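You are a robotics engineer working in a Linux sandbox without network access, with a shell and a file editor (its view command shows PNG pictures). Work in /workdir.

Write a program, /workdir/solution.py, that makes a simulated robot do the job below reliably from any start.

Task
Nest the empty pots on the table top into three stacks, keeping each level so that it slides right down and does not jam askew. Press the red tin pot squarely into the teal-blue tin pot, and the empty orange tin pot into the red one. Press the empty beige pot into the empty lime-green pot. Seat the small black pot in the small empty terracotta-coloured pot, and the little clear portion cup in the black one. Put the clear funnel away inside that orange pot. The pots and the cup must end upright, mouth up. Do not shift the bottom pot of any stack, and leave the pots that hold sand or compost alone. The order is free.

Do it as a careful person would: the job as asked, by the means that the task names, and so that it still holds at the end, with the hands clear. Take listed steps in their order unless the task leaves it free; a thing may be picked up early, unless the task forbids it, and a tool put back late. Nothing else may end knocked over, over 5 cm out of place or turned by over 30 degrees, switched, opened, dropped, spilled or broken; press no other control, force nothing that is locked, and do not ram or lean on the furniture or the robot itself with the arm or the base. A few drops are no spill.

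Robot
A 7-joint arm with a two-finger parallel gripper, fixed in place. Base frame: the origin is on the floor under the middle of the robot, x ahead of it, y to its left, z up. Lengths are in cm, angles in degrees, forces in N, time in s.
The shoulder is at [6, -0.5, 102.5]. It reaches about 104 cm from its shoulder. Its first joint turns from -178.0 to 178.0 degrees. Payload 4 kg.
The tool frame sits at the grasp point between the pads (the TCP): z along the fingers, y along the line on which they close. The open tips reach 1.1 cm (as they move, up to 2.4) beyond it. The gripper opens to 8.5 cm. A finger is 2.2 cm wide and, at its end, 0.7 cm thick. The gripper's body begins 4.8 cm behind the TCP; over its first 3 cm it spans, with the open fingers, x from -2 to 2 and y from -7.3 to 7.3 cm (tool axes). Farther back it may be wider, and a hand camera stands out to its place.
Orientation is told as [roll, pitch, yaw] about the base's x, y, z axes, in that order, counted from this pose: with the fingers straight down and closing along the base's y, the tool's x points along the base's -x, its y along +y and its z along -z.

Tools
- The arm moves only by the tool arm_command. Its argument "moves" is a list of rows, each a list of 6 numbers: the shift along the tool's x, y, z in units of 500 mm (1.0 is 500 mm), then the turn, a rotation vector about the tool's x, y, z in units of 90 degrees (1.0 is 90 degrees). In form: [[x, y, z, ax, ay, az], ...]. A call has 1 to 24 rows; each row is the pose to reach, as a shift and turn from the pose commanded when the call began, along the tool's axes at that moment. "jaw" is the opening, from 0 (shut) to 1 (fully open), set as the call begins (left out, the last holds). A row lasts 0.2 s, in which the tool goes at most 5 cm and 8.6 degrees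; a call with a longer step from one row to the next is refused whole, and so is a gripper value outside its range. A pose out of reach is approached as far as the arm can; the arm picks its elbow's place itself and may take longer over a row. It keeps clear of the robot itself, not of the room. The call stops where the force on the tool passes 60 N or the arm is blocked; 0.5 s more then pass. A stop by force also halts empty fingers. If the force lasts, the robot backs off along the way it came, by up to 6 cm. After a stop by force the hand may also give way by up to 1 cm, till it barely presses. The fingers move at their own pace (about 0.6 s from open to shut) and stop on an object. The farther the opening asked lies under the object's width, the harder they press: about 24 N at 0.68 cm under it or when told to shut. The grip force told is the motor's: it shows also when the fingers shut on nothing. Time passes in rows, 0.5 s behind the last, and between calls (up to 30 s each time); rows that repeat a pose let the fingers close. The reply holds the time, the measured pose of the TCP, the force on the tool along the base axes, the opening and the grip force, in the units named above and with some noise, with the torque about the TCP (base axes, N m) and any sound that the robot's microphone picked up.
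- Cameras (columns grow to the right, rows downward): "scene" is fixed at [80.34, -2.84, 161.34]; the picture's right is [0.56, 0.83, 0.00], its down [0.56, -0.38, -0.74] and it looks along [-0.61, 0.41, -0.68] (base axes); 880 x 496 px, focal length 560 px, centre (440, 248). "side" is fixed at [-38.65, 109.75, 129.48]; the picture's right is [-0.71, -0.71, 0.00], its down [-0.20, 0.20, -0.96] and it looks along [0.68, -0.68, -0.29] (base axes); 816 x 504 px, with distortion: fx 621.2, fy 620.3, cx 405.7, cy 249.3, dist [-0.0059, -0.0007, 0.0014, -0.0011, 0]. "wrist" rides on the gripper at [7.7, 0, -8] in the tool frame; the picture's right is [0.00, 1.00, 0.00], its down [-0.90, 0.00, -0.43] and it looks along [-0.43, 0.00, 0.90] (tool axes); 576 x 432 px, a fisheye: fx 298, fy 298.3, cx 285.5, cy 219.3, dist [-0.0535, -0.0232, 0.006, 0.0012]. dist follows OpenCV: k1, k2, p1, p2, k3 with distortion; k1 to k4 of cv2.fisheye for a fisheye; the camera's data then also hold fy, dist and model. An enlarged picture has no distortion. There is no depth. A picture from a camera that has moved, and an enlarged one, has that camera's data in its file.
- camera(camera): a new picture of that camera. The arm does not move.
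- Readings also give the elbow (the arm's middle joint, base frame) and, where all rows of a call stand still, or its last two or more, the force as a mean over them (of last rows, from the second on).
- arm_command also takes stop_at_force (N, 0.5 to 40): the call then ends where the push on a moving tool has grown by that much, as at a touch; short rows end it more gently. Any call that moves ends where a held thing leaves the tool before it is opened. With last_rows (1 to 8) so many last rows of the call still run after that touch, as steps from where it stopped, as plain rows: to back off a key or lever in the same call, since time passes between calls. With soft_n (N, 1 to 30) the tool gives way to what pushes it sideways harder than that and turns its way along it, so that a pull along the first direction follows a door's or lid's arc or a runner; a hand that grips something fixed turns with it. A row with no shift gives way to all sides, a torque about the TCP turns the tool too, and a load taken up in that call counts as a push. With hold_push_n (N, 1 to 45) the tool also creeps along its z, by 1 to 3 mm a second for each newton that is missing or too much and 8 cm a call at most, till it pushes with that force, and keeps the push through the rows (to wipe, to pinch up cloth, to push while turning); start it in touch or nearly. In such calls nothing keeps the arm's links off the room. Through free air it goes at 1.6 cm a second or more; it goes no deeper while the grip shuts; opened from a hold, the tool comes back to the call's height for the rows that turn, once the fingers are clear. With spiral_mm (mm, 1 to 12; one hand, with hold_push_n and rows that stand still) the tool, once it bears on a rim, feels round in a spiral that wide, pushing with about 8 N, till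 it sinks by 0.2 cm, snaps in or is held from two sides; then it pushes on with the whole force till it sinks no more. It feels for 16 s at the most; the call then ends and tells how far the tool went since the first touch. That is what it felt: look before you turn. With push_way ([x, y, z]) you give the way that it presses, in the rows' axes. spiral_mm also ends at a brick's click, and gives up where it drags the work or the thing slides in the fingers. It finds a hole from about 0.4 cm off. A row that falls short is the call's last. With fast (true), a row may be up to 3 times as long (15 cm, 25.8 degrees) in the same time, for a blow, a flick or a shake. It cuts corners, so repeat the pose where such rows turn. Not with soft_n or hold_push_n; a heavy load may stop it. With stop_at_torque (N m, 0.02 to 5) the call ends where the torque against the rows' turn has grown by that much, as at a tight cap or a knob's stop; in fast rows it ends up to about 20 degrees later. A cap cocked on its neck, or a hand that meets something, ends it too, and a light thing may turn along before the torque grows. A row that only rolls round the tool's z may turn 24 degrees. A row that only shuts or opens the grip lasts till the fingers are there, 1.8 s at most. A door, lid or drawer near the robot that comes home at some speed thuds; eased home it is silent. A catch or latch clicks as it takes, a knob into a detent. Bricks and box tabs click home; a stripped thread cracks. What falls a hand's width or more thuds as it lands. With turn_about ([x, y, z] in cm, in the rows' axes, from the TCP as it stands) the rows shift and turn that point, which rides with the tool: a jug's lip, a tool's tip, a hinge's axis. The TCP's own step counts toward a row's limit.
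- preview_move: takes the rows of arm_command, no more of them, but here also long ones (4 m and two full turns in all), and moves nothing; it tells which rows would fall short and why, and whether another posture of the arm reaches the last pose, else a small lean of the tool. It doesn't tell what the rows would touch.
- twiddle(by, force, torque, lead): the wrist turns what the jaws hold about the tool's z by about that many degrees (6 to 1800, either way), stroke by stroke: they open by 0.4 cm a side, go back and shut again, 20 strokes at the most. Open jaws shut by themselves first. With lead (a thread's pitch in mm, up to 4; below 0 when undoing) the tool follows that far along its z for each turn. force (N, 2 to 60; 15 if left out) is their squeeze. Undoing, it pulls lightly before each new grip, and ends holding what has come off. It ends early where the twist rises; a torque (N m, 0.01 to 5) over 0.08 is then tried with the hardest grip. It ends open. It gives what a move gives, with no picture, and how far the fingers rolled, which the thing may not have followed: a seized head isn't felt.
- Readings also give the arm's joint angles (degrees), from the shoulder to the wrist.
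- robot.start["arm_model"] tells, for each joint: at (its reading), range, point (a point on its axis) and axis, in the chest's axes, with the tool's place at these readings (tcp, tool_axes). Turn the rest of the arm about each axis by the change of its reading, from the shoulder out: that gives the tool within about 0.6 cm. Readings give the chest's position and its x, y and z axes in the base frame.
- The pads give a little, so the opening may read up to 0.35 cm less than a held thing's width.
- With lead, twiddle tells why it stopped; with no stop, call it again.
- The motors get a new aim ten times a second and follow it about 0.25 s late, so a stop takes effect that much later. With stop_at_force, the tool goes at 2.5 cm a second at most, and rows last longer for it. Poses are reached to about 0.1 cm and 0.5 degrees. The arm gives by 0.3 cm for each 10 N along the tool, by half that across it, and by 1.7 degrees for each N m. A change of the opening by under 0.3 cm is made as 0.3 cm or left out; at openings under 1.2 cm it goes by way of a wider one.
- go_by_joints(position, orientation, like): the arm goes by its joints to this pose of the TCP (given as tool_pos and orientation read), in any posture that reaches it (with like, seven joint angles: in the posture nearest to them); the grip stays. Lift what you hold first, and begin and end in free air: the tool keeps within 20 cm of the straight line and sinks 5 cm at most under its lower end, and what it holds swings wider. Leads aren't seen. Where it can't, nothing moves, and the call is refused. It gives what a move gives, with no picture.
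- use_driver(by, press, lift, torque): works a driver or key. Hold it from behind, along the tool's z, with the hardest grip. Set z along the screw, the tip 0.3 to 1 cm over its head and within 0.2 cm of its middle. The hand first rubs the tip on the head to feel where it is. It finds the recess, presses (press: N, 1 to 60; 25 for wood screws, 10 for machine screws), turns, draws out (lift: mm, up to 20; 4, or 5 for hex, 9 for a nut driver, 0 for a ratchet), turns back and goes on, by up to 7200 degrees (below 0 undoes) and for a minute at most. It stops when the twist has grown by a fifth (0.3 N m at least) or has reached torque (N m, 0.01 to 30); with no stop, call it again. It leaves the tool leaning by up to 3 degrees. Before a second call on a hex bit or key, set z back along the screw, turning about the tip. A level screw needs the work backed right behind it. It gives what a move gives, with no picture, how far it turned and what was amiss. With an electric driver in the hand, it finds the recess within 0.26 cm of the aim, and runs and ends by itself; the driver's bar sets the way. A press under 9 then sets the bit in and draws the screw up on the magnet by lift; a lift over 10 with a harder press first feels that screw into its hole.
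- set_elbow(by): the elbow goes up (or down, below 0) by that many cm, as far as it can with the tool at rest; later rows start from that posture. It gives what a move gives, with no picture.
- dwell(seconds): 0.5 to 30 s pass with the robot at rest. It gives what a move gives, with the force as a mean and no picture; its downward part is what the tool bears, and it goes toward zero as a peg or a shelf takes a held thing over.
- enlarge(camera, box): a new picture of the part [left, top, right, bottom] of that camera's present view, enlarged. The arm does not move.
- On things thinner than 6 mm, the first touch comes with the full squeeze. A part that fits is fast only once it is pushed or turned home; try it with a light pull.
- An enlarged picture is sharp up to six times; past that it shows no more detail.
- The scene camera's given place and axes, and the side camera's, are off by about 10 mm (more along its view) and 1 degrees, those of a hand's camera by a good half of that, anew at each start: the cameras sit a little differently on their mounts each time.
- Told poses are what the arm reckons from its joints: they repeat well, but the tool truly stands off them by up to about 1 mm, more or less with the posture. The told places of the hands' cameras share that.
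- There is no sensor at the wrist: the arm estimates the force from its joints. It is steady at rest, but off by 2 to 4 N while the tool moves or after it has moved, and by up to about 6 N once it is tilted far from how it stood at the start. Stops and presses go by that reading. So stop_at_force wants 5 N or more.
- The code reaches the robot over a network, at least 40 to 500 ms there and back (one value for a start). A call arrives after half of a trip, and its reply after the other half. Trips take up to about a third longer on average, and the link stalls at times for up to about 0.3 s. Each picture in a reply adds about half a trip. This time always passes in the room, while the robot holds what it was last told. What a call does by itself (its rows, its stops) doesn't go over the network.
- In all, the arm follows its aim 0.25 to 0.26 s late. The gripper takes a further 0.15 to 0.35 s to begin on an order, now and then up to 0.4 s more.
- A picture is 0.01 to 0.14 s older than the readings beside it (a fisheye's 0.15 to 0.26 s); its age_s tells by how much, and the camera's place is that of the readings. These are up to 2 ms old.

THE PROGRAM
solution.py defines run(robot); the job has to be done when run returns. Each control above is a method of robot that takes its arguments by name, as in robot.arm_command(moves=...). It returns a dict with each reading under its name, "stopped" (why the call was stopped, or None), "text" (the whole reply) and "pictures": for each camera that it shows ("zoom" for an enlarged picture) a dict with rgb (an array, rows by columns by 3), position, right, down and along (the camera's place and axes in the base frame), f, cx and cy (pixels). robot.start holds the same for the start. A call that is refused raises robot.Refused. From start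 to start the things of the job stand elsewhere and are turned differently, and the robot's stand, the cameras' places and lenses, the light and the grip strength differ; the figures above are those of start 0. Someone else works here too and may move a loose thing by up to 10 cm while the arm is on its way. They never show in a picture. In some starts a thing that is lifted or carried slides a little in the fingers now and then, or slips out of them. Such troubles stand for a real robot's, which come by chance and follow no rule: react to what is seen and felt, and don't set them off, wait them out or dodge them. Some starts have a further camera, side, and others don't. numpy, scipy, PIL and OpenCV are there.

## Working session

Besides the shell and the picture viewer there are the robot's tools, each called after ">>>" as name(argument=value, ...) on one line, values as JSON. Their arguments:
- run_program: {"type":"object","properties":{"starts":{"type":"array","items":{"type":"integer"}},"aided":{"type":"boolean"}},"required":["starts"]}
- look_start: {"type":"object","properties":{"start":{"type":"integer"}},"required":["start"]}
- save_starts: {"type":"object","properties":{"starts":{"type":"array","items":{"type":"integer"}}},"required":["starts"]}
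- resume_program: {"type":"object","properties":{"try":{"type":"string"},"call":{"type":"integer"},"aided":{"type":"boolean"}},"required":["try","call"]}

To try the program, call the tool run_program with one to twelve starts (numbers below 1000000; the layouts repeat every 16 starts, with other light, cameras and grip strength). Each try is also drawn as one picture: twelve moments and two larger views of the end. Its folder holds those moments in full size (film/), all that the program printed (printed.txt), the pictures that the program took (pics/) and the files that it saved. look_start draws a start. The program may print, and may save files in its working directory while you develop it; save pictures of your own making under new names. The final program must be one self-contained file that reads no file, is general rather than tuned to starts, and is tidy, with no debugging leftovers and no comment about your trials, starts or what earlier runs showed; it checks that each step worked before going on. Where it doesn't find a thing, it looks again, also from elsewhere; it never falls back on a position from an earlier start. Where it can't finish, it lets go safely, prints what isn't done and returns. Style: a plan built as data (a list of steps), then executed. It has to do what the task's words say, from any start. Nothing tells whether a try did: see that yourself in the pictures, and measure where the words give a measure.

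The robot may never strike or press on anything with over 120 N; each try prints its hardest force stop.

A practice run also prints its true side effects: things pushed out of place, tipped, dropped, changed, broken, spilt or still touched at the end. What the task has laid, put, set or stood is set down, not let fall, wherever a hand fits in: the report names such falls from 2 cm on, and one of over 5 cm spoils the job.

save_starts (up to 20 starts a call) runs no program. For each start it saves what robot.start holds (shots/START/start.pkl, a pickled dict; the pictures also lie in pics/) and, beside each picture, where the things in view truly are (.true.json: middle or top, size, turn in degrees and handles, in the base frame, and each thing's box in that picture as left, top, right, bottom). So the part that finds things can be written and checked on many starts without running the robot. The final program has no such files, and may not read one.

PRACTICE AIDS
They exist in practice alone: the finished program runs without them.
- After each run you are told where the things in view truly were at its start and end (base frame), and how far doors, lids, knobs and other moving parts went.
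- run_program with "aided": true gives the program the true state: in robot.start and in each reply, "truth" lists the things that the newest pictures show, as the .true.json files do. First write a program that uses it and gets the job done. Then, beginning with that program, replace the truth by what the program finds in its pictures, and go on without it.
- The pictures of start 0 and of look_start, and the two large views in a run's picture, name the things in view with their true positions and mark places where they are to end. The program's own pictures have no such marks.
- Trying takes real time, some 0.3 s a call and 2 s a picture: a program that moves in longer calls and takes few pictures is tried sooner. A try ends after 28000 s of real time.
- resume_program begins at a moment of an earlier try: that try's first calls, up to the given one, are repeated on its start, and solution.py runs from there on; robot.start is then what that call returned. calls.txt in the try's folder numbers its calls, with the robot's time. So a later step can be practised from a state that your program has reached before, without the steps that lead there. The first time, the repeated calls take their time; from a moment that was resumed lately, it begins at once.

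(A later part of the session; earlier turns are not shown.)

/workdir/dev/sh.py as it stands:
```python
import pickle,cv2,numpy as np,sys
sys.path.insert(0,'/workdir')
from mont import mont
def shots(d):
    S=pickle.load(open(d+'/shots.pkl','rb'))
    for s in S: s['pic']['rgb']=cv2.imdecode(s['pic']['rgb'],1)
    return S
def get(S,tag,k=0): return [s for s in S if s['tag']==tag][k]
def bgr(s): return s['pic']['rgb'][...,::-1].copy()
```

```bash
cd /workdir && cat dev/ed.py dev/lib.py dev/fun.py; echo ------; cat /tmp/t.py; echo ------; cat /tmp/t2.py; echo ------; cat /tmp/t4.py; cat build.sh; ls runs
```

```text
def sub(p,*pairs):
    s=open(p).read()
    for a,b in zip(pairs[::2],pairs[1::2]):
        assert a in s,(p,a); s=s.replace(a,b)
    open(p,'w').write(s)
def between(p,a,b,new):
    s=open(p).read(); i=s.index(a); j=s.index(b,i) if b else len(s); open(p,'w').write(s[:i]+new+s[j:])
H,A,V,W,J=('/workdir/src/'+n for n in ('10_head.py','20_arm.py','30_vision.py','40_world.py','50_job.py'))
import glob,sys,time
sys.path.insert(0,'/workdir/dev')
from data import *
for _f in sorted(glob.glob('/workdir/src/*.py')): exec(compile(open(_f).read(),_f,'exec'))
np.set_printoptions(precision=2,suppress=True,linewidth=200)
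def mkview(s,mount=np.eye(4)):
    v=View(s['pic']); v.pose=v.told@mount; v.rgb=s['pic']['rgb']; v.tag=s['tag']
    if s['cam']=='wrist':
        for h in hand_hulls(s['opening']): v.hide(transform(s['pose'],h))
    return v
def draw(v,items,zoom=1,gamma=1,mask=True):
    im=(255*(v.rgb[...,::-1]/255.)**gamma).astype(np.uint8); im=cv2.resize(im,None,fx=zoom,fy=zoom,interpolation=cv2.INTER_CUBIC)
    if mask:
        c,_=cv2.findContours(cv2.resize(v.clear,None,fx=zoom,fy=zoom).astype(np.uint8),cv2.RETR_LIST,cv2.CHAIN_APPROX_NONE); cv2.drawContours(im,c,-1,(255,255,0),1)
    for name,pose in items:
        t=Trace(v,name,pose,.05)
        for sg,col in ((1,(255,0,255)),(-1,(0,160,0))):
            for p in (t.uv+t.normals*t.scale*sg*t.line.half_width[:,None])[0][t.visible[0]]:
                cv2.circle(im,tuple((((p+.5)*zoom-.5)*8).astype(int).tolist()),8,col,-1,cv2.LINE_AA,3)
    return im
class FakeArm:
    def __init__(s,shot): s.pose=shot['pose']; s.opening=shot['opening']
def mkworld(shot):
    w=World.__new__(World); w.arm=FakeArm(shot); w.mount=shot['mount']; w.table=shot['table']; w.poses={k:v.copy() for k,v in shot['poses'].items()}; w.jars=shot['jars']; w.within={}; w.lost=set(); w.held,w.hold=shot['held']; w.overview=[]
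    w.camera=inv(shot['pose'])@View(shot['pic']).told; w.middle=np.mean([origin(w.poses[n])[:2] for n in ('teal','lime')],0) if 'lime' in w.poses else None
    return w
def mkjob(shot):
    j=Job.__new__(Job); j.world=mkworld(shot); j.arm=j.world.arm; return j
exec(open('/workdir/dev/lib.py').read())
def true_funnel(truth):
    for t in truth or []:
        if t['name']=='funnel': return t
def funnel_pose(t):
    c=np.array(t['centre'],float)
    if t['tilt']>170: return make_pose(c-4*UP)
    if abs(t['tilt']-71)<3:
        return None
def crops(d,sel=None,zoom=3,half=7.5):
    S=shots(d); ims=[]; lab=[]; last=None
    for i,s in enumerate(S):
        t=true_funnel(s['truth'])
        if t is None or (sel and i not in sel): continue
        v=mkview(s,s['mount']); c=np.array(t['centre']); uv=v.project(c); r=int(half*v.pixels_per_cm(c))
        if not(0<uv[0]<576 and 0<uv[1]<432): continue
        im=cv2.getRectSubPix(np.ascontiguousarray(v.rgb[...,::-1]),(2*r,2*r),tuple(uv.tolist()))
        ims.append(cv2.resize(im,(240,240),interpolation=cv2.INTER_CUBIC)); lab.append(f"{i} d{norm(v.eye-c):.0f} a{angle_between(v.eye-c,UP):.0f} t{t['tilt']}")
    return ims,lab
def lying_truth(t):
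    yaw=t['yaw']+52; axis=heading(yaw)*cos(19)-UP*sin(19)
    return make_pose(np.array(t['centre'])-4*axis,tool_axes(heading(yaw+90),axis))
def load(d):
    S=shots(d); w=mkworld(S[-1]); m=S[-1]['mount']
    over=[mkview(s,m) for s in S if 'sweep' in s['tag']][-9:]
    close=[mkview(s,m) for s in S if s['tag'].startswith('funnel')]
    other=[mkview(s,m) for s in S if s['tag'].startswith('look_at')]
    w.overview=over
    T=lying_truth([true_funnel(s['truth']) for s in S if true_funnel(s['truth'])][0])
    return w,over,close,other,T
DS=sorted(glob.glob('/workdir/runs/02[23]*'))
------
exec(open('/workdir/dev/fun.py').read())
def whitening(self,views,height,kl,noise,pw):
    total=weight=0
    for view in views:
        _,seen,lab=self._cast(view,height)
        white={0:-lab[...,2],1:-lab[...,2]*90/(lab[...,0]+16),2:-lab[...,2]-0.1*lab[...,0],3:-lab[...,2]+0.4*lab[...,1]}[kl]
        pale=((lab[...,0]>25)&(abs(lab[...,1])<14)&(abs(lab[...,2]-7)<20))
        seen=(seen**pw*(seen>0.2)*pale).astype(np.float32)
        slope=np.dstack([cv2.Sobel(white,cv2.CV_32F,*o)/8 for o in ((1,0),(0,1))])
        total=total+slope/(norm(slope,axis=2,keepdims=True)+noise)*seen[...,None]; weight=weight+seen
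    return total/(weight[...,None]+1.0)
def funnels(self,w,views,kl,noise,pw):
    levels=np.array([0.8,1.7,2.6]); F=[whitening(self,views,w.table+h,kl,noise,pw) for h in levels]
    best=[]
    for yaw in range(0,360,10):
        pose=w.lying_funnel((0,0),yaw); eye=transform(inv(pose),UP*400)
        parts=[]
        for lo,hi,n in ((FUNNEL_PROFILE[1],FUNNEL_PROFILE[2],8),(FUNNEL_PROFILE[2],FUNNEL_PROFILE[3],6)):
            line=side_outline(eye,lo,hi,n); pts=transform(pose,line.points); inward=unit(-(line.outward@pose[:3,:3].T)[:,:2])
            vals=[self.read(F[abs(levels+w.table-p[2]).argmin()],self.xy+p[:2])@nn for p,nn in zip(pts,inward)]
            parts+=[np.mean(vals[:n],0),np.mean(vals[n:],0)]
        parts=np.maximum(parts,0.01)
        best.append(np.prod(parts,0)**.25)
    return np.max(best,0),np.argmax(best,0)*10
ims=[];lab=[]
for d in DS:
    w,over,close,other,T=load(d); ch=Chart(w.middle,45,0.3); c=transform(T,1.6*UP)
    out=[]
    for var in ((0,.15,1),(0,.5,1),(0,.3,0),(1,.3,1),(2,.3,1),(3,.3,1)):
        t0=time.time(); sc,yaw=funnels(ch,w,over,*var); dt=time.time()-t0
        sc*=norm(ch.xy-SHOULDER[:2],axis=2)<REACH
        for x,y,r,_ in w.cylinders(): sc*=norm(ch.xy-(x,y),axis=2)>r+1
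        pk=ch.peaks(sc,4,0,12); dist=[level_distance(xy,c) for s,xy in pk]; i=int(np.argmin(dist))
        out.append(f"r{i} {pk[i][0]:.2f} {pk[i][0]/pk[1 if i==0 else 0][0]:.2f}")
    print(d[-2:],' | '.join(out),round(dt,1))
------
exec(open('/workdir/dev/fun.py').read())
def slopes(view,blur,kl):
    blur=max(0.7,round(2*blur)/2); key=('s',blur,kl)
    if key not in view._edges:
        im=cv2.GaussianBlur(kl*view.lab[...,0]-view.lab[...,2],None,blur*1.3)
        view._edges[key]=np.dstack([cv2.Sobel(im,cv2.CV_32F,*o)/8 for o in ((1,0),(0,1))])*np.sqrt(blur)
    return view._edges[key]
def agreements(t):
    out=[0,0,0,0,0]
    inside=sample(t.view.coloured(t.name),t._pixels(-0.25)); side=t.line.half_width==0
    for sign,wt in zip((1,-1),t.line.weights.T):
        uv=t._pixels(sign*t.line.half_width[:,None]); sg=np.where(side,1,sign)
        ac,al=t.view.edges(uv,t.normals,t.blur); a0=(ac-al)/(ac+al+1)
        g=sample(slopes(t.view,t.blur,0),uv); s=-(g*t.normals).sum(-1)*sg; m=norm(g,axis=-1)
        g3=sample(slopes(t.view,t.blur,0.3),uv); s3=-(g3*t.normals).sum(-1)*sg; m3=norm(g3,axis=-1)
        def f(s,m,n): al=np.sqrt(np.maximum(m*m-s*s,0)); return np.sign(s)*np.maximum(abs(s)-al,0)/(abs(s)+al+n)
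        for i,v in enumerate((a0,f(s,m,.3),a0*(s>0),f(s3,m3,.5),a0*(s3>0))): out[i]=out[i]+wt*v
    return np.array([(o*(0.3+0.7*inside)*t.visible).sum(1) for o in out])
def sup(views,poses,blur=0.05):
    T=[Trace(v,'funnel',poses,blur) for v in views]
    return sum(agreements(t) for t in T)/(sum(t.visible.sum(1) for t in T)+8)
if __name__=='__main__':
  for d in DS:
    w,over,close,other,T=load(d); c=transform(T,1.6*UP); views=close[:2]
    sc,P=refined(views,'funnel',T,(.5,.5,0,0,0,8),.5)
    true=sup(views,P)[:,0]; false=np.zeros(5); st=np.arange(-2,2.1,0.3)
    for cx in (-8,-4,0,4,8):
      for cy in (-8,-4,0,4,8):
        for yaw in list(range(0,360,15))+[None]:
            base=w.lying_funnel(c[:2]+(cx,cy),yaw) if yaw is not None else w.resting('funnel',c[:2]+(cx,cy))
            if cx==cy==0 and yaw is not None and angle_between(base[:3,2],T[:3,2])<25: continue
            poses=np.array([moved(base,(x,y,0)) for x in st for y in st])
            false=np.maximum(false,sup(views,poses).max(1))
    print(d[-2:],'err',np.array(pose_gap(P,T)),'true',true,'false',false,'ratio',true/false,flush=True)
------
exec(open('/workdir/dev/lib.py').read())
KIND={'teal':('tin',13.2),'red':('tin',13.4),'orange':('tin',13.2),'lime':('fibre',11.0),'beige':('fibre',10.6),'terracotta':('spare',6.2),'black':('spare',6.2)}
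import dataclasses
for n,wl in (('red',6.14),('orange',6.0),('beige',5.52)): SHAPES[n]=dataclasses.replace(SHAPES[n],wall=wl)
CH=np.array(list(itertools.product(np.arange(-0.2,1.7,0.1),np.arange(-8,8.1,1.0),np.arange(-0.3,0.31,0.1))))
CP=np.array([make_pose((sd,0,sl))@leaning(sw) for sl,sw,sd in CH])
for d in ('runs/010_start0','runs/011_start0','runs/011_start9','runs/011_start15'):
    S=shots(d)
    for i,s in enumerate(S):
        n,hold=s['held']
        if n not in KIND: continue
        if 'take' in s['tag']:
            G=[inv(g) for g,_ in pinching(n,min(RISE[n]-0.4,3.0)-0.2).grips]
            h0=min(G,key=lambda g:norm(origin(g)-origin(hold))+angle_between(g[:3,2],hold[:3,2])/5)
        v=mkview(s,s['mount'])
        sc=support([v],n,s['pose']@CP@h0); base=support([v],n,s['pose']@h0)[0]
        k=(sc-np.abs(CH)@[0.02,0.008,0.1]).argmax(); 
        def err(h):
            P=s['pose']@h; c=transform(P,-UP*SHAPES[n].height/2)
            T=[t for t in s['truth'] if t['name'].startswith(KIND[n][0]) and t['size'][2]==KIND[n][1]]
            t=min(T,key=lambda t:norm(t['centre']-c)); return f"{level_distance(c,t['centre']):.2f} {c[2]-t['centre'][2]:5.2f} t{tilt(P):.1f}/{t['tilt']}"
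        print(d[5:],i,n,f'{base:.2f} {sc[k]:.2f} {sc.max():.2f}',CH[k],CH[sc.argmax()],'| nominal',err(h0),'| fit',err(CP[k]@h0))
#!/bin/bash
cd /workdir
if [ "$1" = dev ]; then cat src/*.py dev/wrap.py > solution.py; else cat src/*.py > solution.py; fi
python3 -c "import ast;ast.parse(open('solution.py').read())" && wc -l solution.py
002_start0
003_start0
004_start0
005_start0
006_start0
006_start1
006_start15
006_start6
007_start0
008_start0
009_start0
010_start0
011_start0
011_start15
011_start3
011_start9
012_start3
013_start9
014_start9
015_start9
016_start9
017_start9
018_start9
019_start0
020_start9
021_start20
021_start21
021_start22
021_start24
021_start26
021_start28
021_start3
021_start31
022_start11
022_start22
023_start19
023_start20
023_start21
023_start24
023_start26
023_start28
023_start31
023_start33
```

View /workdir/start0/pics/000_scene.png

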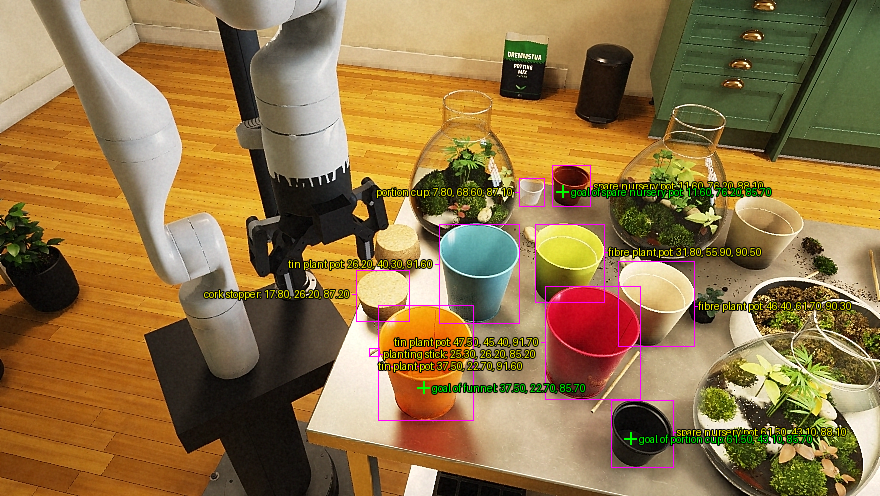

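```bash
cd /workdir && cat dev/data.py; cat runs/011_start9/log.txt | cut -c1-200 | tail -n 90
```

```text
import pickle,cv2,numpy as np,sys,glob,json
sys.path.insert(0,'/workdir'); sys.path.insert(0,'/workdir/dev')
from sh import *
def start_truth(k):
    T={}
    for f in glob.glob(f'/workdir/shots/{k}/pics/*.true.json'):
        d=json.load(open(f)); d=d if isinstance(d,list) else d.get('things',d)
        for t in d: T[(t['name'],tuple(t['centre']))]=t
    return list(T.values())
def layout(k):
    """true mouth centres at the start"""
    T=start_truth(k%16); by=lambda h:[np.array(t['centre'])+[0,0,h/2] for t in T if t['size'][2]==h and ('pot' in t['name'] or 'cup' in t['name'])]
    lime=by(11.0)[0]; red=by(13.4)[0]; tins=sorted(by(13.2),key=lambda c:np.linalg.norm(c-lime)); small=sorted(by(6.2),key=lambda c:np.linalg.norm(c-red))
    d=dict(teal=tins[0],orange=tins[1],red=red,lime=lime,beige=by(10.6)[0],black=small[0],terracotta=small[1],cup=by(4.2)[0])
    d['funnel']=np.array([t['centre'] for t in T if t['name']=='funnel'][0])
    return d
 265.1 #36      free black 1 0.52 shift [0.61, -0.29, -0.82] err [0.66, -0.31, -0.73] tilt 2.6/2
 265.1 #36    take z 98.93 F [0.0, 0.6, 3.4] w 0.55 30.0 err [0.66, -0.31, -0.73] tilt 2.6/2
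 265.1 #36     pose to put it in score 5.73 of 13 at [16.68, 65.83, 95.27] tilt 6.94
 276.4 #37       free black 1 0.39 shift [0.03, 0.01, -0.2] err [0.81, 0.08, -0.88] tilt 0.3/4
 276.4 #37      track terracotta 1 True [0.6] [19.9, 68.3, 91.4] err [-0.1, -0.1, 0.2] tilt 0.0/0
 277.8 #37    carry_to z 100.87 F [-0.7, 1.1, 1.3] w 0.55 30.8 err [0.82, 0.06, -0.9] tilt 0.4/4
 280.8 #37     !! arm_command   [-1.6, -0.3, 0.5]
 280.8 #37     RECOVER <run_path>.StepFailed: it does not slide down
 286.6 #37      !! arm_command   [-1.5, 0.7, 3.2]
 297.8 #39     track black 2 False [0.14, 0.23, 0.07, 0.05] [19.9, 68.3, 93.7] err [-0.8, -0.1, -1.9] tilt 0.0/25
 297.8 #39     free black 2 0.35 shift [1.45, 0.2, 1.1] err [-0.02, 0.67, -0.68] tilt 16.5/25
 297.8 #39    within black True [0.05, 0.07] rise 3.4 off 1.46 err [-0.02, 0.67, -0.68] tilt 16.5/25
 299.6 #39      pose to press it score 9.68 of 129 at [17.69, 69.29, 96.87] tilt 14.39
 304.5 #40      track black 1 True [0.37, 0.34, 0.13, 0.12] [21.72, 68.09, 94.79] err [0.36, 0.26, -0.68] tilt 16.5/25
 309.7 #41     track black 1 True [0.22, 0.41, 0.14, 0.09] [19.73, 68.61, 94.79] err [-0.57, 0.21, 1.19] tilt 0.0/1
 309.7 #41     RECOVER <run_path>.StepFailed: it is not between the fingers
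 327.8 #43     track black 2 True [0.59] [20.2, 68.27, 93.7] err [-0.1, -0.13, 0.1] tilt 0.0/1
 327.8 #43     free black 2 0.61 shift [-0.0, 0.03, -0.1] err [-0.15, -0.11, -0.01] tilt 1.0/1
 327.8 #43    within black True [0.59] rise 2.2 off 0.57 err [-0.15, -0.11, -0.01] tilt 1.0/1
 327.8 #43   ==> True cpu 24
 327.8 #43    == STEP seat the cup in the black pot
 329.9 #43        locate cup
 329.9 #43        spots cup [[14.86, 61.5], [16.06, 28.5], [77.56, -6.6], [85.66, 2.7]]
 337.4 #45         track cup 2 True [0.47] [14.78, 61.46, 89.4] err [-0.02, -0.04, 0.2] tilt 0.0/0
 337.4 #45       pose to take it score 9.31 of 169 at [15.04, 61.68, 90.01] tilt 8.0
 341.5 #46       track cup 1 True [0.56] [14.81, 61.49, 89.4] err [0.01, -0.01, 0.2] tilt 0.0/0
 348.8 #46     grasp z 90.03 F [-1.6, 0.2, 4.9] w 2.52 0.0 
 350.9 #46    take z 96.98 F [0.5, 2.0, 1.6] w 2.52 0.0 err [-0.07, -0.1, 0.15] tilt 0.1/1
 350.9 #46     pose to put it in score 5.26 of 46 at [19.91, 67.97, 92.53] tilt 8.0
 368.6 #47      track black 1 True [0.55] [20.27, 68.41, 93.59] err [-0.09, 0.01, -0.01] tilt 1.0/1
 369.8 #47    carry_to z 99.97 F [0.0, 0.1, 3.1] w 2.52 0.0 err [0.08, 0.1, 0.14] tilt 0.1/1
 376.2 #47    lower z 92.54 F [-2.4, 0.7, 6.3] w 2.52 0.1 err [0.08, 0.06, 0.11] tilt 0.1/1
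 378.5 #47     opened z 92.17 F [-1.1, 0.2, 2.0] w 0.0 25.2 err [0.06, 0.06, -0.26] tilt 0.1/1
 389.6 #48    within cup True [0.66, 0.71] rise -1.1 off 0.15 err [-0.06, -0.08, 0.69] tilt 0.0/1
 389.6 #48   ==> True cpu 27
 389.6 #48    == STEP put the funnel away in the orange pot
 389.6 #48     sweep
 429.5 #56     locate funnel
 429.5 #56     spots funnel [[29.56, 52.8], [55.36, 71.4], [37.06, 63.6], [25.66, 30.9]]
 441.6 #58      track funnel 2 True [0.21, 0.22, 0.22, 0.18] [42.72, 68.91, 88.09] err [16.62, 10.94, 0.19] tilt 109.0/71
 444.8 #58     RECOVER <run_path>.StepFailed: the hand has no room to take it
 451.9 #59    within funnel False [0.06, 0.06] rise -19.93 off 37.04 err [14.72, 14.21, 2.6] tilt 0.0/71
 451.9 #59     locate funnel
 462.4 #61      track funnel 2 False [0.05, 0.14, 0.14, 0.13] [42.72, 68.91, 85.2] err [14.72, 14.21, 2.6] tilt 0.0/71
 468.2 #62      track funnel 3 False [0.02, 0.13, 0.12, 0.12] [42.72, 68.91, 85.2] err [14.72, 14.21, 2.6] tilt 0.0/71
 468.2 #62     spots funnel [[29.56, 52.8], [55.36, 71.4], [37.06, 63.6], [25.66, 30.9]]
 483.8 #64      track funnel 2 True [0.27, 0.25, 0.23, 0.19] [31.49, 53.07, 88.09] err [0.07, -0.01, 0.19] tilt 109.0/71
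 486.3 #64        pose to take it score 4.33 of 3 at [30.81, 53.39, 88.68] tilt 24.0
 497.5 #65        track funnel 1 True [0.43] [31.29, 52.95, 88.09] err [-0.07, -0.02, 0.19] tilt 109.0/71
 505.0 #65      grasp z 88.68 F [-2.3, 2.6, 2.4] w 5.57 15.7 
 507.2 #65     take z 95.68 F [-1.4, 2.9, -0.2] w 5.57 15.7 err [-0.01, -0.1, 0.09] tilt 109.0/71
 507.2 #65     pose to stand it up score 17.46 of 98 at [53.35, 38.52, 87.67] tilt 51.8
 522.2 #65     lower z 87.69 F [-3.1, -0.8, 1.4] w 5.57 15.6 err [0.1, -0.2, 0.01] tilt 33.0/147
 524.0 #65      opened z 87.69 F [-3.1, -0.8, 1.4] w 7.56 0.1 err [-3.0, 2.1, 1.21] tilt 33.0/180
 526.3 #65      locate funnel
 533.5 #67       track funnel 2 True [0.06, 0.25, 0.21, 0.17] [58.55, 41.89, 88.09] err [0.15, 2.68, -2.21] tilt 109.0/180
 533.5 #67     RECOVER <run_path>.StepFailed: it does not stand
 542.8 #68    within funnel False [0.04, 0.04] rise -19.93 off 27.01 err [3.85, 3.49, 0.2] tilt 0.0/180
 542.8 #68     locate funnel
 549.6 #70      track funnel 2 False [0.06, 0.22, 0.2, 0.17] [58.55, 41.89, 85.2] err [3.85, 3.49, 0.2] tilt 0.0/180
 555.0 #71      track funnel 3 False [0.05, 0.22, 0.14, 0.12] [58.55, 41.89, 85.2] err [3.85, 3.49, 0.2] tilt 0.0/180
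 555.0 #71     spots funnel [[29.56, 52.8], [55.36, 71.4], [37.06, 63.6], [25.66, 30.9]]
 568.3 #73      track funnel 2 True [0.07, 0.23, 0.2, 0.18] [42.71, 68.91, 88.09] err [-10.1, 27.24, -2.21] tilt 109.0/180
 571.9 #73     RECOVER <run_path>.StepFailed: the hand has no room to take it
 580.4 #74    within funnel False [0.06, 0.06] rise -19.93 off 37.04 err [-11.99, 30.51, 0.2] tilt 0.0/180
 580.4 #74     locate funnel
 591.2 #76      track funnel 2 False [0.05, 0.12, 0.11, 0.11] [42.71, 68.91, 85.2] (no truth)
 595.2 #77      track funnel 3 False [0.02, 0.12, 0.11, 0.1] [42.71, 68.91, 85.2] (no truth)
 595.2 #77     spots funnel [[29.56, 52.8], [55.36, 71.4], [37.06, 63.6], [25.66, 30.9]]
 611.9 #79      track funnel 2 False [0.09, 0.22, 0.21, 0.2] [31.47, 52.9, 88.09] err [-26.64, 16.13, -2.21] tilt 109.0/180
 617.1 #80      track funnel 3 False [0.07, 0.19, 0.18, 0.17] [31.47, 52.9, 88.09] err [-26.64, 16.13, -2.21] tilt 109.0/180
 628.9 #82      track funnel 2 False [0.14, 0.17, 0.16, 0.16] [36.18, 67.55, 88.09] err [-18.96, 25.4, -2.21] tilt 109.0/180
 633.6 #83      track funnel 3 False [0.14, 0.12, 0.12, 0.12] [36.18, 67.55, 88.09] err [-18.96, 25.4, -2.21] tilt 109.0/180
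 643.1 #85      track funnel 2 False [0.08, 0.2, 0.16, 0.16] [57.82, 73.66, 88.09] (no truth)
 651.8 #86      track funnel 3 False [0.1, 0.14, 0.14, 0.14] [57.82, 73.66, 88.09] err [-0.59, 34.55, -2.21] tilt 109.0/180
 651.8 #86      sweep
 693.5 #94     spots funnel [[55.06, 71.1], [37.06, 63.9], [30.76, 13.2], [55.66, 39.6]]
 707.8 #96      track funnel 2 False [0.09, 0.18, 0.18, 0.18] [28.04, 11.29, 88.09] err [-24.07, -24.35, -2.21] tilt 109.0/180
 712.0 #97      track funnel 3 False [0.15, 0.21, 0.17, 0.17] [28.04, 11.29, 88.09] err [-24.07, -24.35, -2.21] tilt 109.0/180
 722.0 #99      track funnel 2 False [0.16, 0.18, 0.15, 0.15] [54.67, 38.41, 85.2] err [-0.03, 0.01, 0.2] tilt 0.0/180
 726.5 #100     track funnel 3 False [0.15, 0.16, 0.15, 0.13] [54.67, 38.41, 85.2] err [-0.03, 0.01, 0.2] tilt 0.0/180
 736.3 #102     track funnel 2 False [0.12, 0.15, 0.14, 0.13] [35.48, 67.76, 88.09] err [-19.69, 25.61, -2.21] tilt 109.0/180
 740.7 #103     track funnel 3 False [0.13, 0.16, 0.16, 0.14] [35.48, 67.76, 88.09] err [-19.69, 25.61, -2.21] tilt 109.0/180
 740.7 #103    RECOVER <run_path>.StepFailed: the funnel is not to be seen
 749.1 #104   within funnel False [0.06, 0.06] rise -19.93 off 34.68 err [-19.22, 29.36, 0.2] tilt 0.0/180
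 749.1 #104    locate funnel
 759.6 #106     track funnel 2 True [0.04, 0.24, 0.23, 0.16] [33.4, 59.49, 88.09] (no truth)
 762.1 #106    RECOVER <run_path>.StepFailed: the hand has no room to take it
 765.1 #106  ==> False cpu 97
 765.1 #106  pose to withdraw score 5.73 of 33 at [19.18, 33.5, 121.2] tilt 0.0
```

```bash
cd /workdir && grep -H "within\|==>" runs/01[01]*/log.txt | cut -c1-190 | grep -v "==>" | sed 's/log.txt//' ; for d in runs/010_start0 runs/011_start0 runs/011_start15; do echo $d; grep -A40 "STEP put the funnel" $d/log.txt | cut -c1-150 | grep -v "pose to" | head -24; done
```

```text
runs/010_start0/: 151.1 #21    within red True [0.72] rise 4.07 off 0.19 err [0.06, 0.03, 0.23] tilt 0.5/1
runs/010_start0/: 183.1 #25    within red True [0.69] rise 3.91 off 0.43 err [-0.03, 0.04, 0.17] tilt 0.5/1
runs/010_start0/: 235.2 #31    within orange True [0.53] rise 1.91 off 0.3 err [0.11, -0.17, -0.31] tilt 3.3/0
runs/010_start0/: 261.8 #34    within orange True [0.42] rise 2.27 off 0.17 err [-0.18, -0.2, 0.05] tilt 3.7/0
runs/010_start0/: 292.9 #38    within orange True [0.37, 0.37] rise 2.02 off 0.3 err [0.41, -0.16, -0.1] tilt 3.7/1
runs/010_start0/: 303.7 #40    within orange True [0.37, 0.15] rise 1.94 off 0.22 err [-0.1, -0.11, -0.19] tilt 1.8/1
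runs/010_start0/: 337.1 #44    within orange True [0.15, 0.09] rise 1.87 off 1.06 err [-0.4, 0.32, -0.1] tilt 7.9/1
runs/010_start0/: 347.9 #46    within orange True [0.15, 0.1] rise 1.8 off 1.07 err [-0.11, 0.08, -0.22] tilt 4.0/1
runs/010_start0/: 380.2 #50    within orange True [0.52] rise 2.31 off 1.29 err [-0.11, -0.03, 0.28] tilt 1.4/1
runs/010_start0/: 437.4 #56    within beige True [0.35, 0.35] rise 2.7 off 0.05 err [-0.08, 0.28, 0.27] tilt 4.6/0
runs/010_start0/: 482.3 #60    within beige True [0.06, 0.16] rise 2.72 off 0.18 err [-0.02, 0.02, 0.27] tilt 0.4/1
runs/010_start0/: 549.1 #66    within black False [0.1] rise 0.0 off 59.92 err [-0.07, -0.07, 0.16] tilt 0.0/0
runs/010_start0/: 624.7 #73    within black False [0.1] rise 0.0 off 60.02 err [-0.06, -0.1, 0.16] tilt 0.0/0
runs/010_start0/: 698.6 #80    within black False [0.1] rise 0.0 off 60.12 err [-0.06, -0.12, 0.16] tilt 0.0/0
runs/010_start0/: 772.7 #87    within black False [0.1] rise 0.0 off 60.27 err [0.11, -0.27, 0.16] tilt 0.0/0
runs/010_start0/: 831.5 #94    within black True [0.68] rise 2.32 off 0.21 err [-0.1, -0.01, 0.07] tilt 2.2/1
runs/010_start0/: 864.2 #98    within black True [0.65] rise 2.27 off 0.08 err [0.07, 0.03, 0.12] tilt 1.6/1
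runs/010_start0/: 885.1 #101   within cup False [0.07, 0.07] rise -4.27 off 8.56 err [0.02, -0.0, 0.16] tilt 0.0/0
runs/010_start0/: 904.0 #104   within cup False [0.06, 0.07] rise -4.27 off 8.56 err [0.01, 0.0, 0.16] tilt 0.0/0
runs/010_start0/: 923.5 #107   within cup False [0.07, 0.07] rise -4.27 off 8.54 err [0.02, 0.01, 0.16] tilt 0.0/0
runs/010_start0/: 943.9 #110   within cup False [0.07, 0.07] rise -4.27 off 8.56 err [0.02, -0.0, 0.16] tilt 0.0/0
runs/010_start0/:1034.1 #123   within funnel False [0.05, 0.05] rise -19.42 off 35.44 err [14.55, 14.17, 2.56] tilt 0.0/71
runs/010_start0/:1142.5 #133   within funnel False [0.05, 0.05] rise -19.42 off 25.74 err [2.69, 3.53, 0.16] tilt 0.0/180
runs/010_start0/:1185.2 #140   within funnel False [0.05, 0.05] rise -19.42 off 25.72 err [2.46, 4.35, 0.16] tilt 0.0/180
runs/010_start0/:1224.5 #146   within funnel False [0.08, 0.09] rise -19.42 off 35.49 err [-13.54, 32.04, 0.16] tilt 0.0/180
runs/011_start0/: 170.9 #21    within red True [0.68] rise 3.93 off 0.38 err [0.08, -0.02, 0.23] tilt 0.8/0
runs/011_start0/: 360.0 #32    within black True [0.63] rise 2.17 off 0.25 err [0.02, 0.0, 0.07] tilt 1.2/0
runs/011_start0/: 414.7 #37    within cup True [0.71, 0.73] rise -1.1 off 0.16 err [-0.11, -0.04, 0.57] tilt 0.0/0
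runs/011_start0/: 596.1 #58    within funnel True [0.45, 0.47] rise -12.4 off 0.17 err [0.07, 0.18, 0.73] tilt 0.0/180
runs/011_start15/: 173.6 #21    within red True [0.68] rise 3.96 off 0.1 err [-0.1, 0.01, 0.23] tilt 0.5/0
runs/011_start15/: 237.2 #27    within orange True [0.53] rise 2.59 off 0.09 err [-0.06, 0.12, 0.12] tilt 1.3/0
runs/011_start15/: 329.0 #34    within beige True [0.44] rise 2.65 off 0.08 err [-0.01, 0.14, 0.33] tilt 1.7/1
runs/011_start15/: 397.0 #40    within black True [0.58] rise 2.37 off 0.77 err [-0.04, 0.1, 0.04] tilt 1.9/0
runs/011_start15/: 464.4 #45    within cup True [0.66, 0.71] rise -1.1 off 0.03 err [-0.14, -0.02, 0.64] tilt 0.0/0
runs/011_start15/: 786.1 #88    within funnel False [0.03, 0.03] rise -19.74 off 46.22 err [27.73, 19.49, 0.18] tilt 0.0/180
runs/011_start15/: 966.8 #118   within funnel False [0.04, 0.04] rise -19.74 off 45.69 err [27.26, 19.04, 0.18] tilt 0.0/180
runs/011_start15/:1146.3 #147   within funnel False [0.03, 0.03] rise -19.74 off 50.21 err [31.59, 20.54, 0.18] tilt 0.0/180
runs/011_start9/: 144.4 #21    within red True [0.67] rise 3.95 off 0.15 err [-0.01, -0.07, 0.15] tilt 0.6/0
runs/011_start9/: 195.2 #27    within orange True [0.43] rise 2.78 off 0.05 err [-0.03, -0.08, 0.23] tilt 0.5/0
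runs/011_start9/: 248.0 #33    within beige True [0.45] rise 2.16 off 0.03 err [0.09, -0.05, 0.06] tilt 1.2/0
runs/011_start9/: 297.8 #39    within black True [0.05, 0.07] rise 3.4 off 1.46 err [-0.02, 0.67, -0.68] tilt 16.5/25
runs/011_start9/: 327.8 #43    within black True [0.59] rise 2.2 off 0.57 err [-0.15, -0.11, -0.01] tilt 1.0/1
runs/011_start9/: 389.6 #48    within cup True [0.66, 0.71] rise -1.1 off 0.15 err [-0.06, -0.08, 0.69] tilt 0.0/1
runs/011_start9/: 451.9 #59    within funnel False [0.06, 0.06] rise -19.93 off 37.04 err [14.72, 14.21, 2.6] tilt 0.0/71
runs/011_start9/: 542.8 #68    within funnel False [0.04, 0.04] rise -19.93 off 27.01 err [3.85, 3.49, 0.2] tilt 0.0/180
runs/011_start9/: 580.4 #74    within funnel False [0.06, 0.06] rise -19.93 off 37.04 err [-11.99, 30.51, 0.2] tilt 0.0/180
runs/011_start9/: 749.1 #104   within funnel False [0.06, 0.06] rise -19.93 off 34.68 err [-19.22, 29.36, 0.2] tilt 0.0/180
runs/010_start0
 959.2 #112   == STEP put the funnel away in the orange pot
 959.2 #112    sweep
1008.0 #120    locate funnel
1008.0 #120    spots funnel [[18.43, 46.14], [47.83, 77.34], [22.33, 59.34], [15.13, 63.54]]
1021.8 #122     track funnel 2 True [0.2, 0.25, 0.21, 0.19] [35.45, 75.97, 88.05] err [16.59, 10.98, 0.14] tilt 109.0/71
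1026.0 #122    RECOVER <run_path>.StepFailed: the hand has no room to take it
1034.1 #123   within funnel False [0.05, 0.05] rise -19.42 off 35.44 err [14.55, 14.17, 2.56] tilt 0.0/71
1034.1 #123    locate funnel
1045.3 #125     track funnel 2 False [0.01, 0.15, 0.14, 0.13] [35.45, 75.97, 85.16] err [14.55, 14.17, 2.56] tilt 0.0/71
1053.4 #126     track funnel 3 False [0.0, 0.15, 0.15, 0.12] [35.45, 75.97, 85.16] err [14.55, 14.17, 2.56] tilt 0.0/71
1053.4 #126    spots funnel [[18.43, 46.14], [47.83, 77.34], [22.33, 59.34], [15.13, 63.54]]
1070.6 #128     track funnel 2 True [0.29, 0.3, 0.27, 0.24] [24.48, 60.28, 88.05] err [0.15, 0.08, 0.14] tilt 109.0/71
1086.0 #129       track funnel 1 True [0.41] [24.41, 60.18, 88.05] err [0.12, 0.06, 0.14] tilt 109.0/71
1094.8 #129     grasp z 88.62 F [-1.1, 0.9, 1.0] w 5.56 14.1 
1097.3 #129    take z 95.64 F [1.1, -0.2, -0.4] w 5.56 14.6 err [0.17, -0.03, 0.07] tilt 108.9/71
1113.8 #129    lower z 87.55 F [2.0, 0.1, -1.5] w 5.56 14.2 err [0.08, -0.11, -0.11] tilt 33.1/147
1118.4 #129     locate funnel
1127.2 #131      track funnel 2 True [0.31] [49.39, 43.87, 85.16] err [0.09, -0.03, 0.16] tilt 0.0/180
1132.6 #132      track funnel 1 True [0.21, 0.27, 0.21, 0.19] [51.99, 47.43, 88.05] err [-0.98, 2.62, -2.26] tilt 109.0/180
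1132.6 #132    RECOVER <run_path>.StepFailed: the hand has no room to take it
1142.5 #133   within funnel False [0.05, 0.05] rise -19.42 off 25.74 err [2.69, 3.53, 0.16] tilt 0.0/180
1142.5 #133    locate funnel
1155.3 #135     track funnel 2 True [0.03, 0.28, 0.14, 0.11] [49.4, 44.03, 85.16] err [0.1, 0.13, 0.16] tilt 0.0/180
1160.7 #136      track funnel 1 False [0.21, 0.22, 0.2, 0.17] [49.4, 44.03, 85.16] err [0.1, 0.13, 0.16] tilt 0.0/180
runs/011_start0
 414.7 #37    == STEP put the funnel away in the orange pot
 414.7 #37     locate orange
 420.0 #38      track orange 1 True [0.51] [25.82, 40.52, 104.53] err [0.02, 0.02, 0.33] tilt 0.0/0
 420.0 #38     sweep
 464.5 #46     locate funnel
 464.5 #46     spots funnel [[17.98, 46.1], [19.18, 50.0], [22.48, 59.3], [16.78, 42.2]]
 475.9 #48      track funnel 2 True [0.31] [24.45, 60.17, 88.09] err [0.14, 0.01, 0.18] tilt 109.0/71
 488.1 #49        track funnel 1 True [0.44] [24.37, 60.14, 88.09] err [0.1, 0.05, 0.18] tilt 109.0/71
 496.9 #49      grasp z 88.69 F [-0.2, -0.8, -0.1] w 5.61 14.0 
 499.3 #49     take z 95.78 F [1.6, -1.2, -0.6] w 5.61 14.2 err [0.14, -0.07, 0.17] tilt 109.0/71
 518.2 #49     lower z 87.63 F [2.0, 0.2, -1.7] w 5.56 13.4 err [-0.04, -0.66, 0.25] tilt 33.1/136
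 520.1 #49      opened z 87.66 F [1.9, -1.0, -0.5] w 7.6 0.1 err [0.01, 2.99, 1.19] tilt 32.9/180
 522.5 #49      locate funnel
 530.4 #51       track funnel 2 True [0.27, 0.26, 0.21, 0.19] [47.6, 39.47, 85.19] err [0.1, 0.07, 0.19] tilt 0.0/180
 536.8 #52       track funnel 1 False [0.06] [47.6, 39.47, 85.19] err [0.1, 0.07, 0.19] tilt 0.0/180
 536.8 #52        locate funnel
 543.9 #54         track funnel 2 False [0.15, 0.17, 0.15, 0.11] [47.6, 39.47, 85.19] err [0.1, 0.07, 0.19] tilt 0.0/180
 549.4 #55         track funnel 3 True [0.23, 0.23, 0.17, 0.14] [47.53, 39.51, 85.19] err [0.03, 0.11, 0.19] tilt 0.0/180
 555.1 #56       track funnel 1 False [0.19] [47.53, 39.51, 85.19] err [0.03, 0.11, 0.19] tilt 0.0/180
 562.6 #56     grasp z 93.79 F [2.3, -0.5, 0.9] w 0.92 24.1 
 565.1 #56    take z 100.81 F [2.3, -2.1, -0.2] w 0.92 23.1 err [-0.01, 0.05, 0.21] tilt 0.0/180
 572.0 #57      track orange 1 True [0.61] [25.84, 40.57, 104.53] err [0.04, 0.07, 0.33] tilt 0.0/0
 573.6 #57    carry_to z 114.59 F [2.3, 1.3, 0.4] w 0.92 24.2 err [-0.01, 0.08, 0.19] tilt 0.1/180
 585.9 #57    lower z 100.2 F [1.2, 0.2, 5.8] w 0.92 23.8 err [0.02, 0.13, 0.2] tilt 0.4/180
runs/011_start15
 464.4 #45    == STEP put the funnel away in the orange pot
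 464.4 #45     sweep
 488.0 #47     RECOVER <run_path>.StepFailed: the arm fell short of its aim
 489.8 #47     sweep
 541.7 #55     locate funnel
 541.7 #55     spots funnel [[53.14, 26.49], [83.14, 20.19], [40.54, 20.19], [77.74, -19.41]]
 553.0 #57      track funnel 2 True [0.34] [54.52, 25.29, 88.07] err [-0.16, -0.02, 0.17] tilt 109.0/71
 565.8 #58        track funnel 1 True [0.45] [54.56, 25.39, 88.07] err [-0.11, 0.09, 0.17] tilt 109.0/71
 574.4 #58      grasp z 88.7 F [0.0, -1.0, 0.7] w 5.57 19.7 
 576.8 #58     take z 95.7 F [-0.7, -0.4, 1.5] w 5.57 20.0 err [-0.05, 0.06, 0.17] tilt 109.0/71
 594.1 #58     lower z 87.71 F [-0.5, -1.7, -3.7] w 5.57 19.7 err [0.02, -0.28, 0.17] tilt 33.2/143
 596.1 #58      opened z 87.71 F [-0.6, -1.6, -3.7] w 7.68 0.1 err [-0.48, 2.52, 1.17] tilt 33.2/180
 598.7 #58      locate funnel
 607.1 #60       track funnel 2 False [0.15, 0.16, 0.15, 0.13] [59.6, -1.03, 85.18] err [-0.1, 0.37, 0.18] tilt 0.0/180
 612.4 #61       track funnel 3 False [0.12, 0.15, 0.15, 0.14] [59.6, -1.03, 85.18] err [-0.1, 0.37, 0.18] tilt 0.0/180
 612.4 #61      spots funnel [[53.14, 26.49], [83.14, 20.19], [40.54, 20.19], [77.74, -19.41]]
 632.5 #63       track funnel 2 False [0.08, 0.19, 0.17, 0.17] [54.55, 25.21, 88.07] err [-6.32, 30.21, -2.23] tilt 109.0/180
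 637.1 #64       track funnel 3 False [0.07, 0.16, 0.15, 0.13] [54.55, 25.21, 88.07] err [-6.32, 30.21, -2.23] tilt 109.0/180
 651.7 #66       track funnel 2 False [0.09, 0.16, 0.15, 0.15] [81.01, -15.75, 88.07] err [18.71, -17.1, -2.23] tilt 109.0/180
 656.5 #67       track funnel 3 False [0.11, 0.15, 0.13, 0.13] [81.01, -15.75, 88.07] err [18.71, -17.1, -2.23] tilt 109.0/180
 668.0 #69       track funnel 2 False [0.12, 0.22, 0.21, 0.15] [87.24, 16.95, 88.07] err [24.1, 19.92, -2.23] tilt 109.0/180
 674.5 #70       track funnel 3 False [0.11, 0.16, 0.15, 0.15] [87.24, 16.95, 88.07] err [24.1, 19.92, -2.23] tilt 109.0/180
 674.5 #70       sweep
 720.7 #78      spots funnel [[84.04, 21.39], [61.24, -1.11], [77.44, -19.41], [66.34, 28.89]]
```

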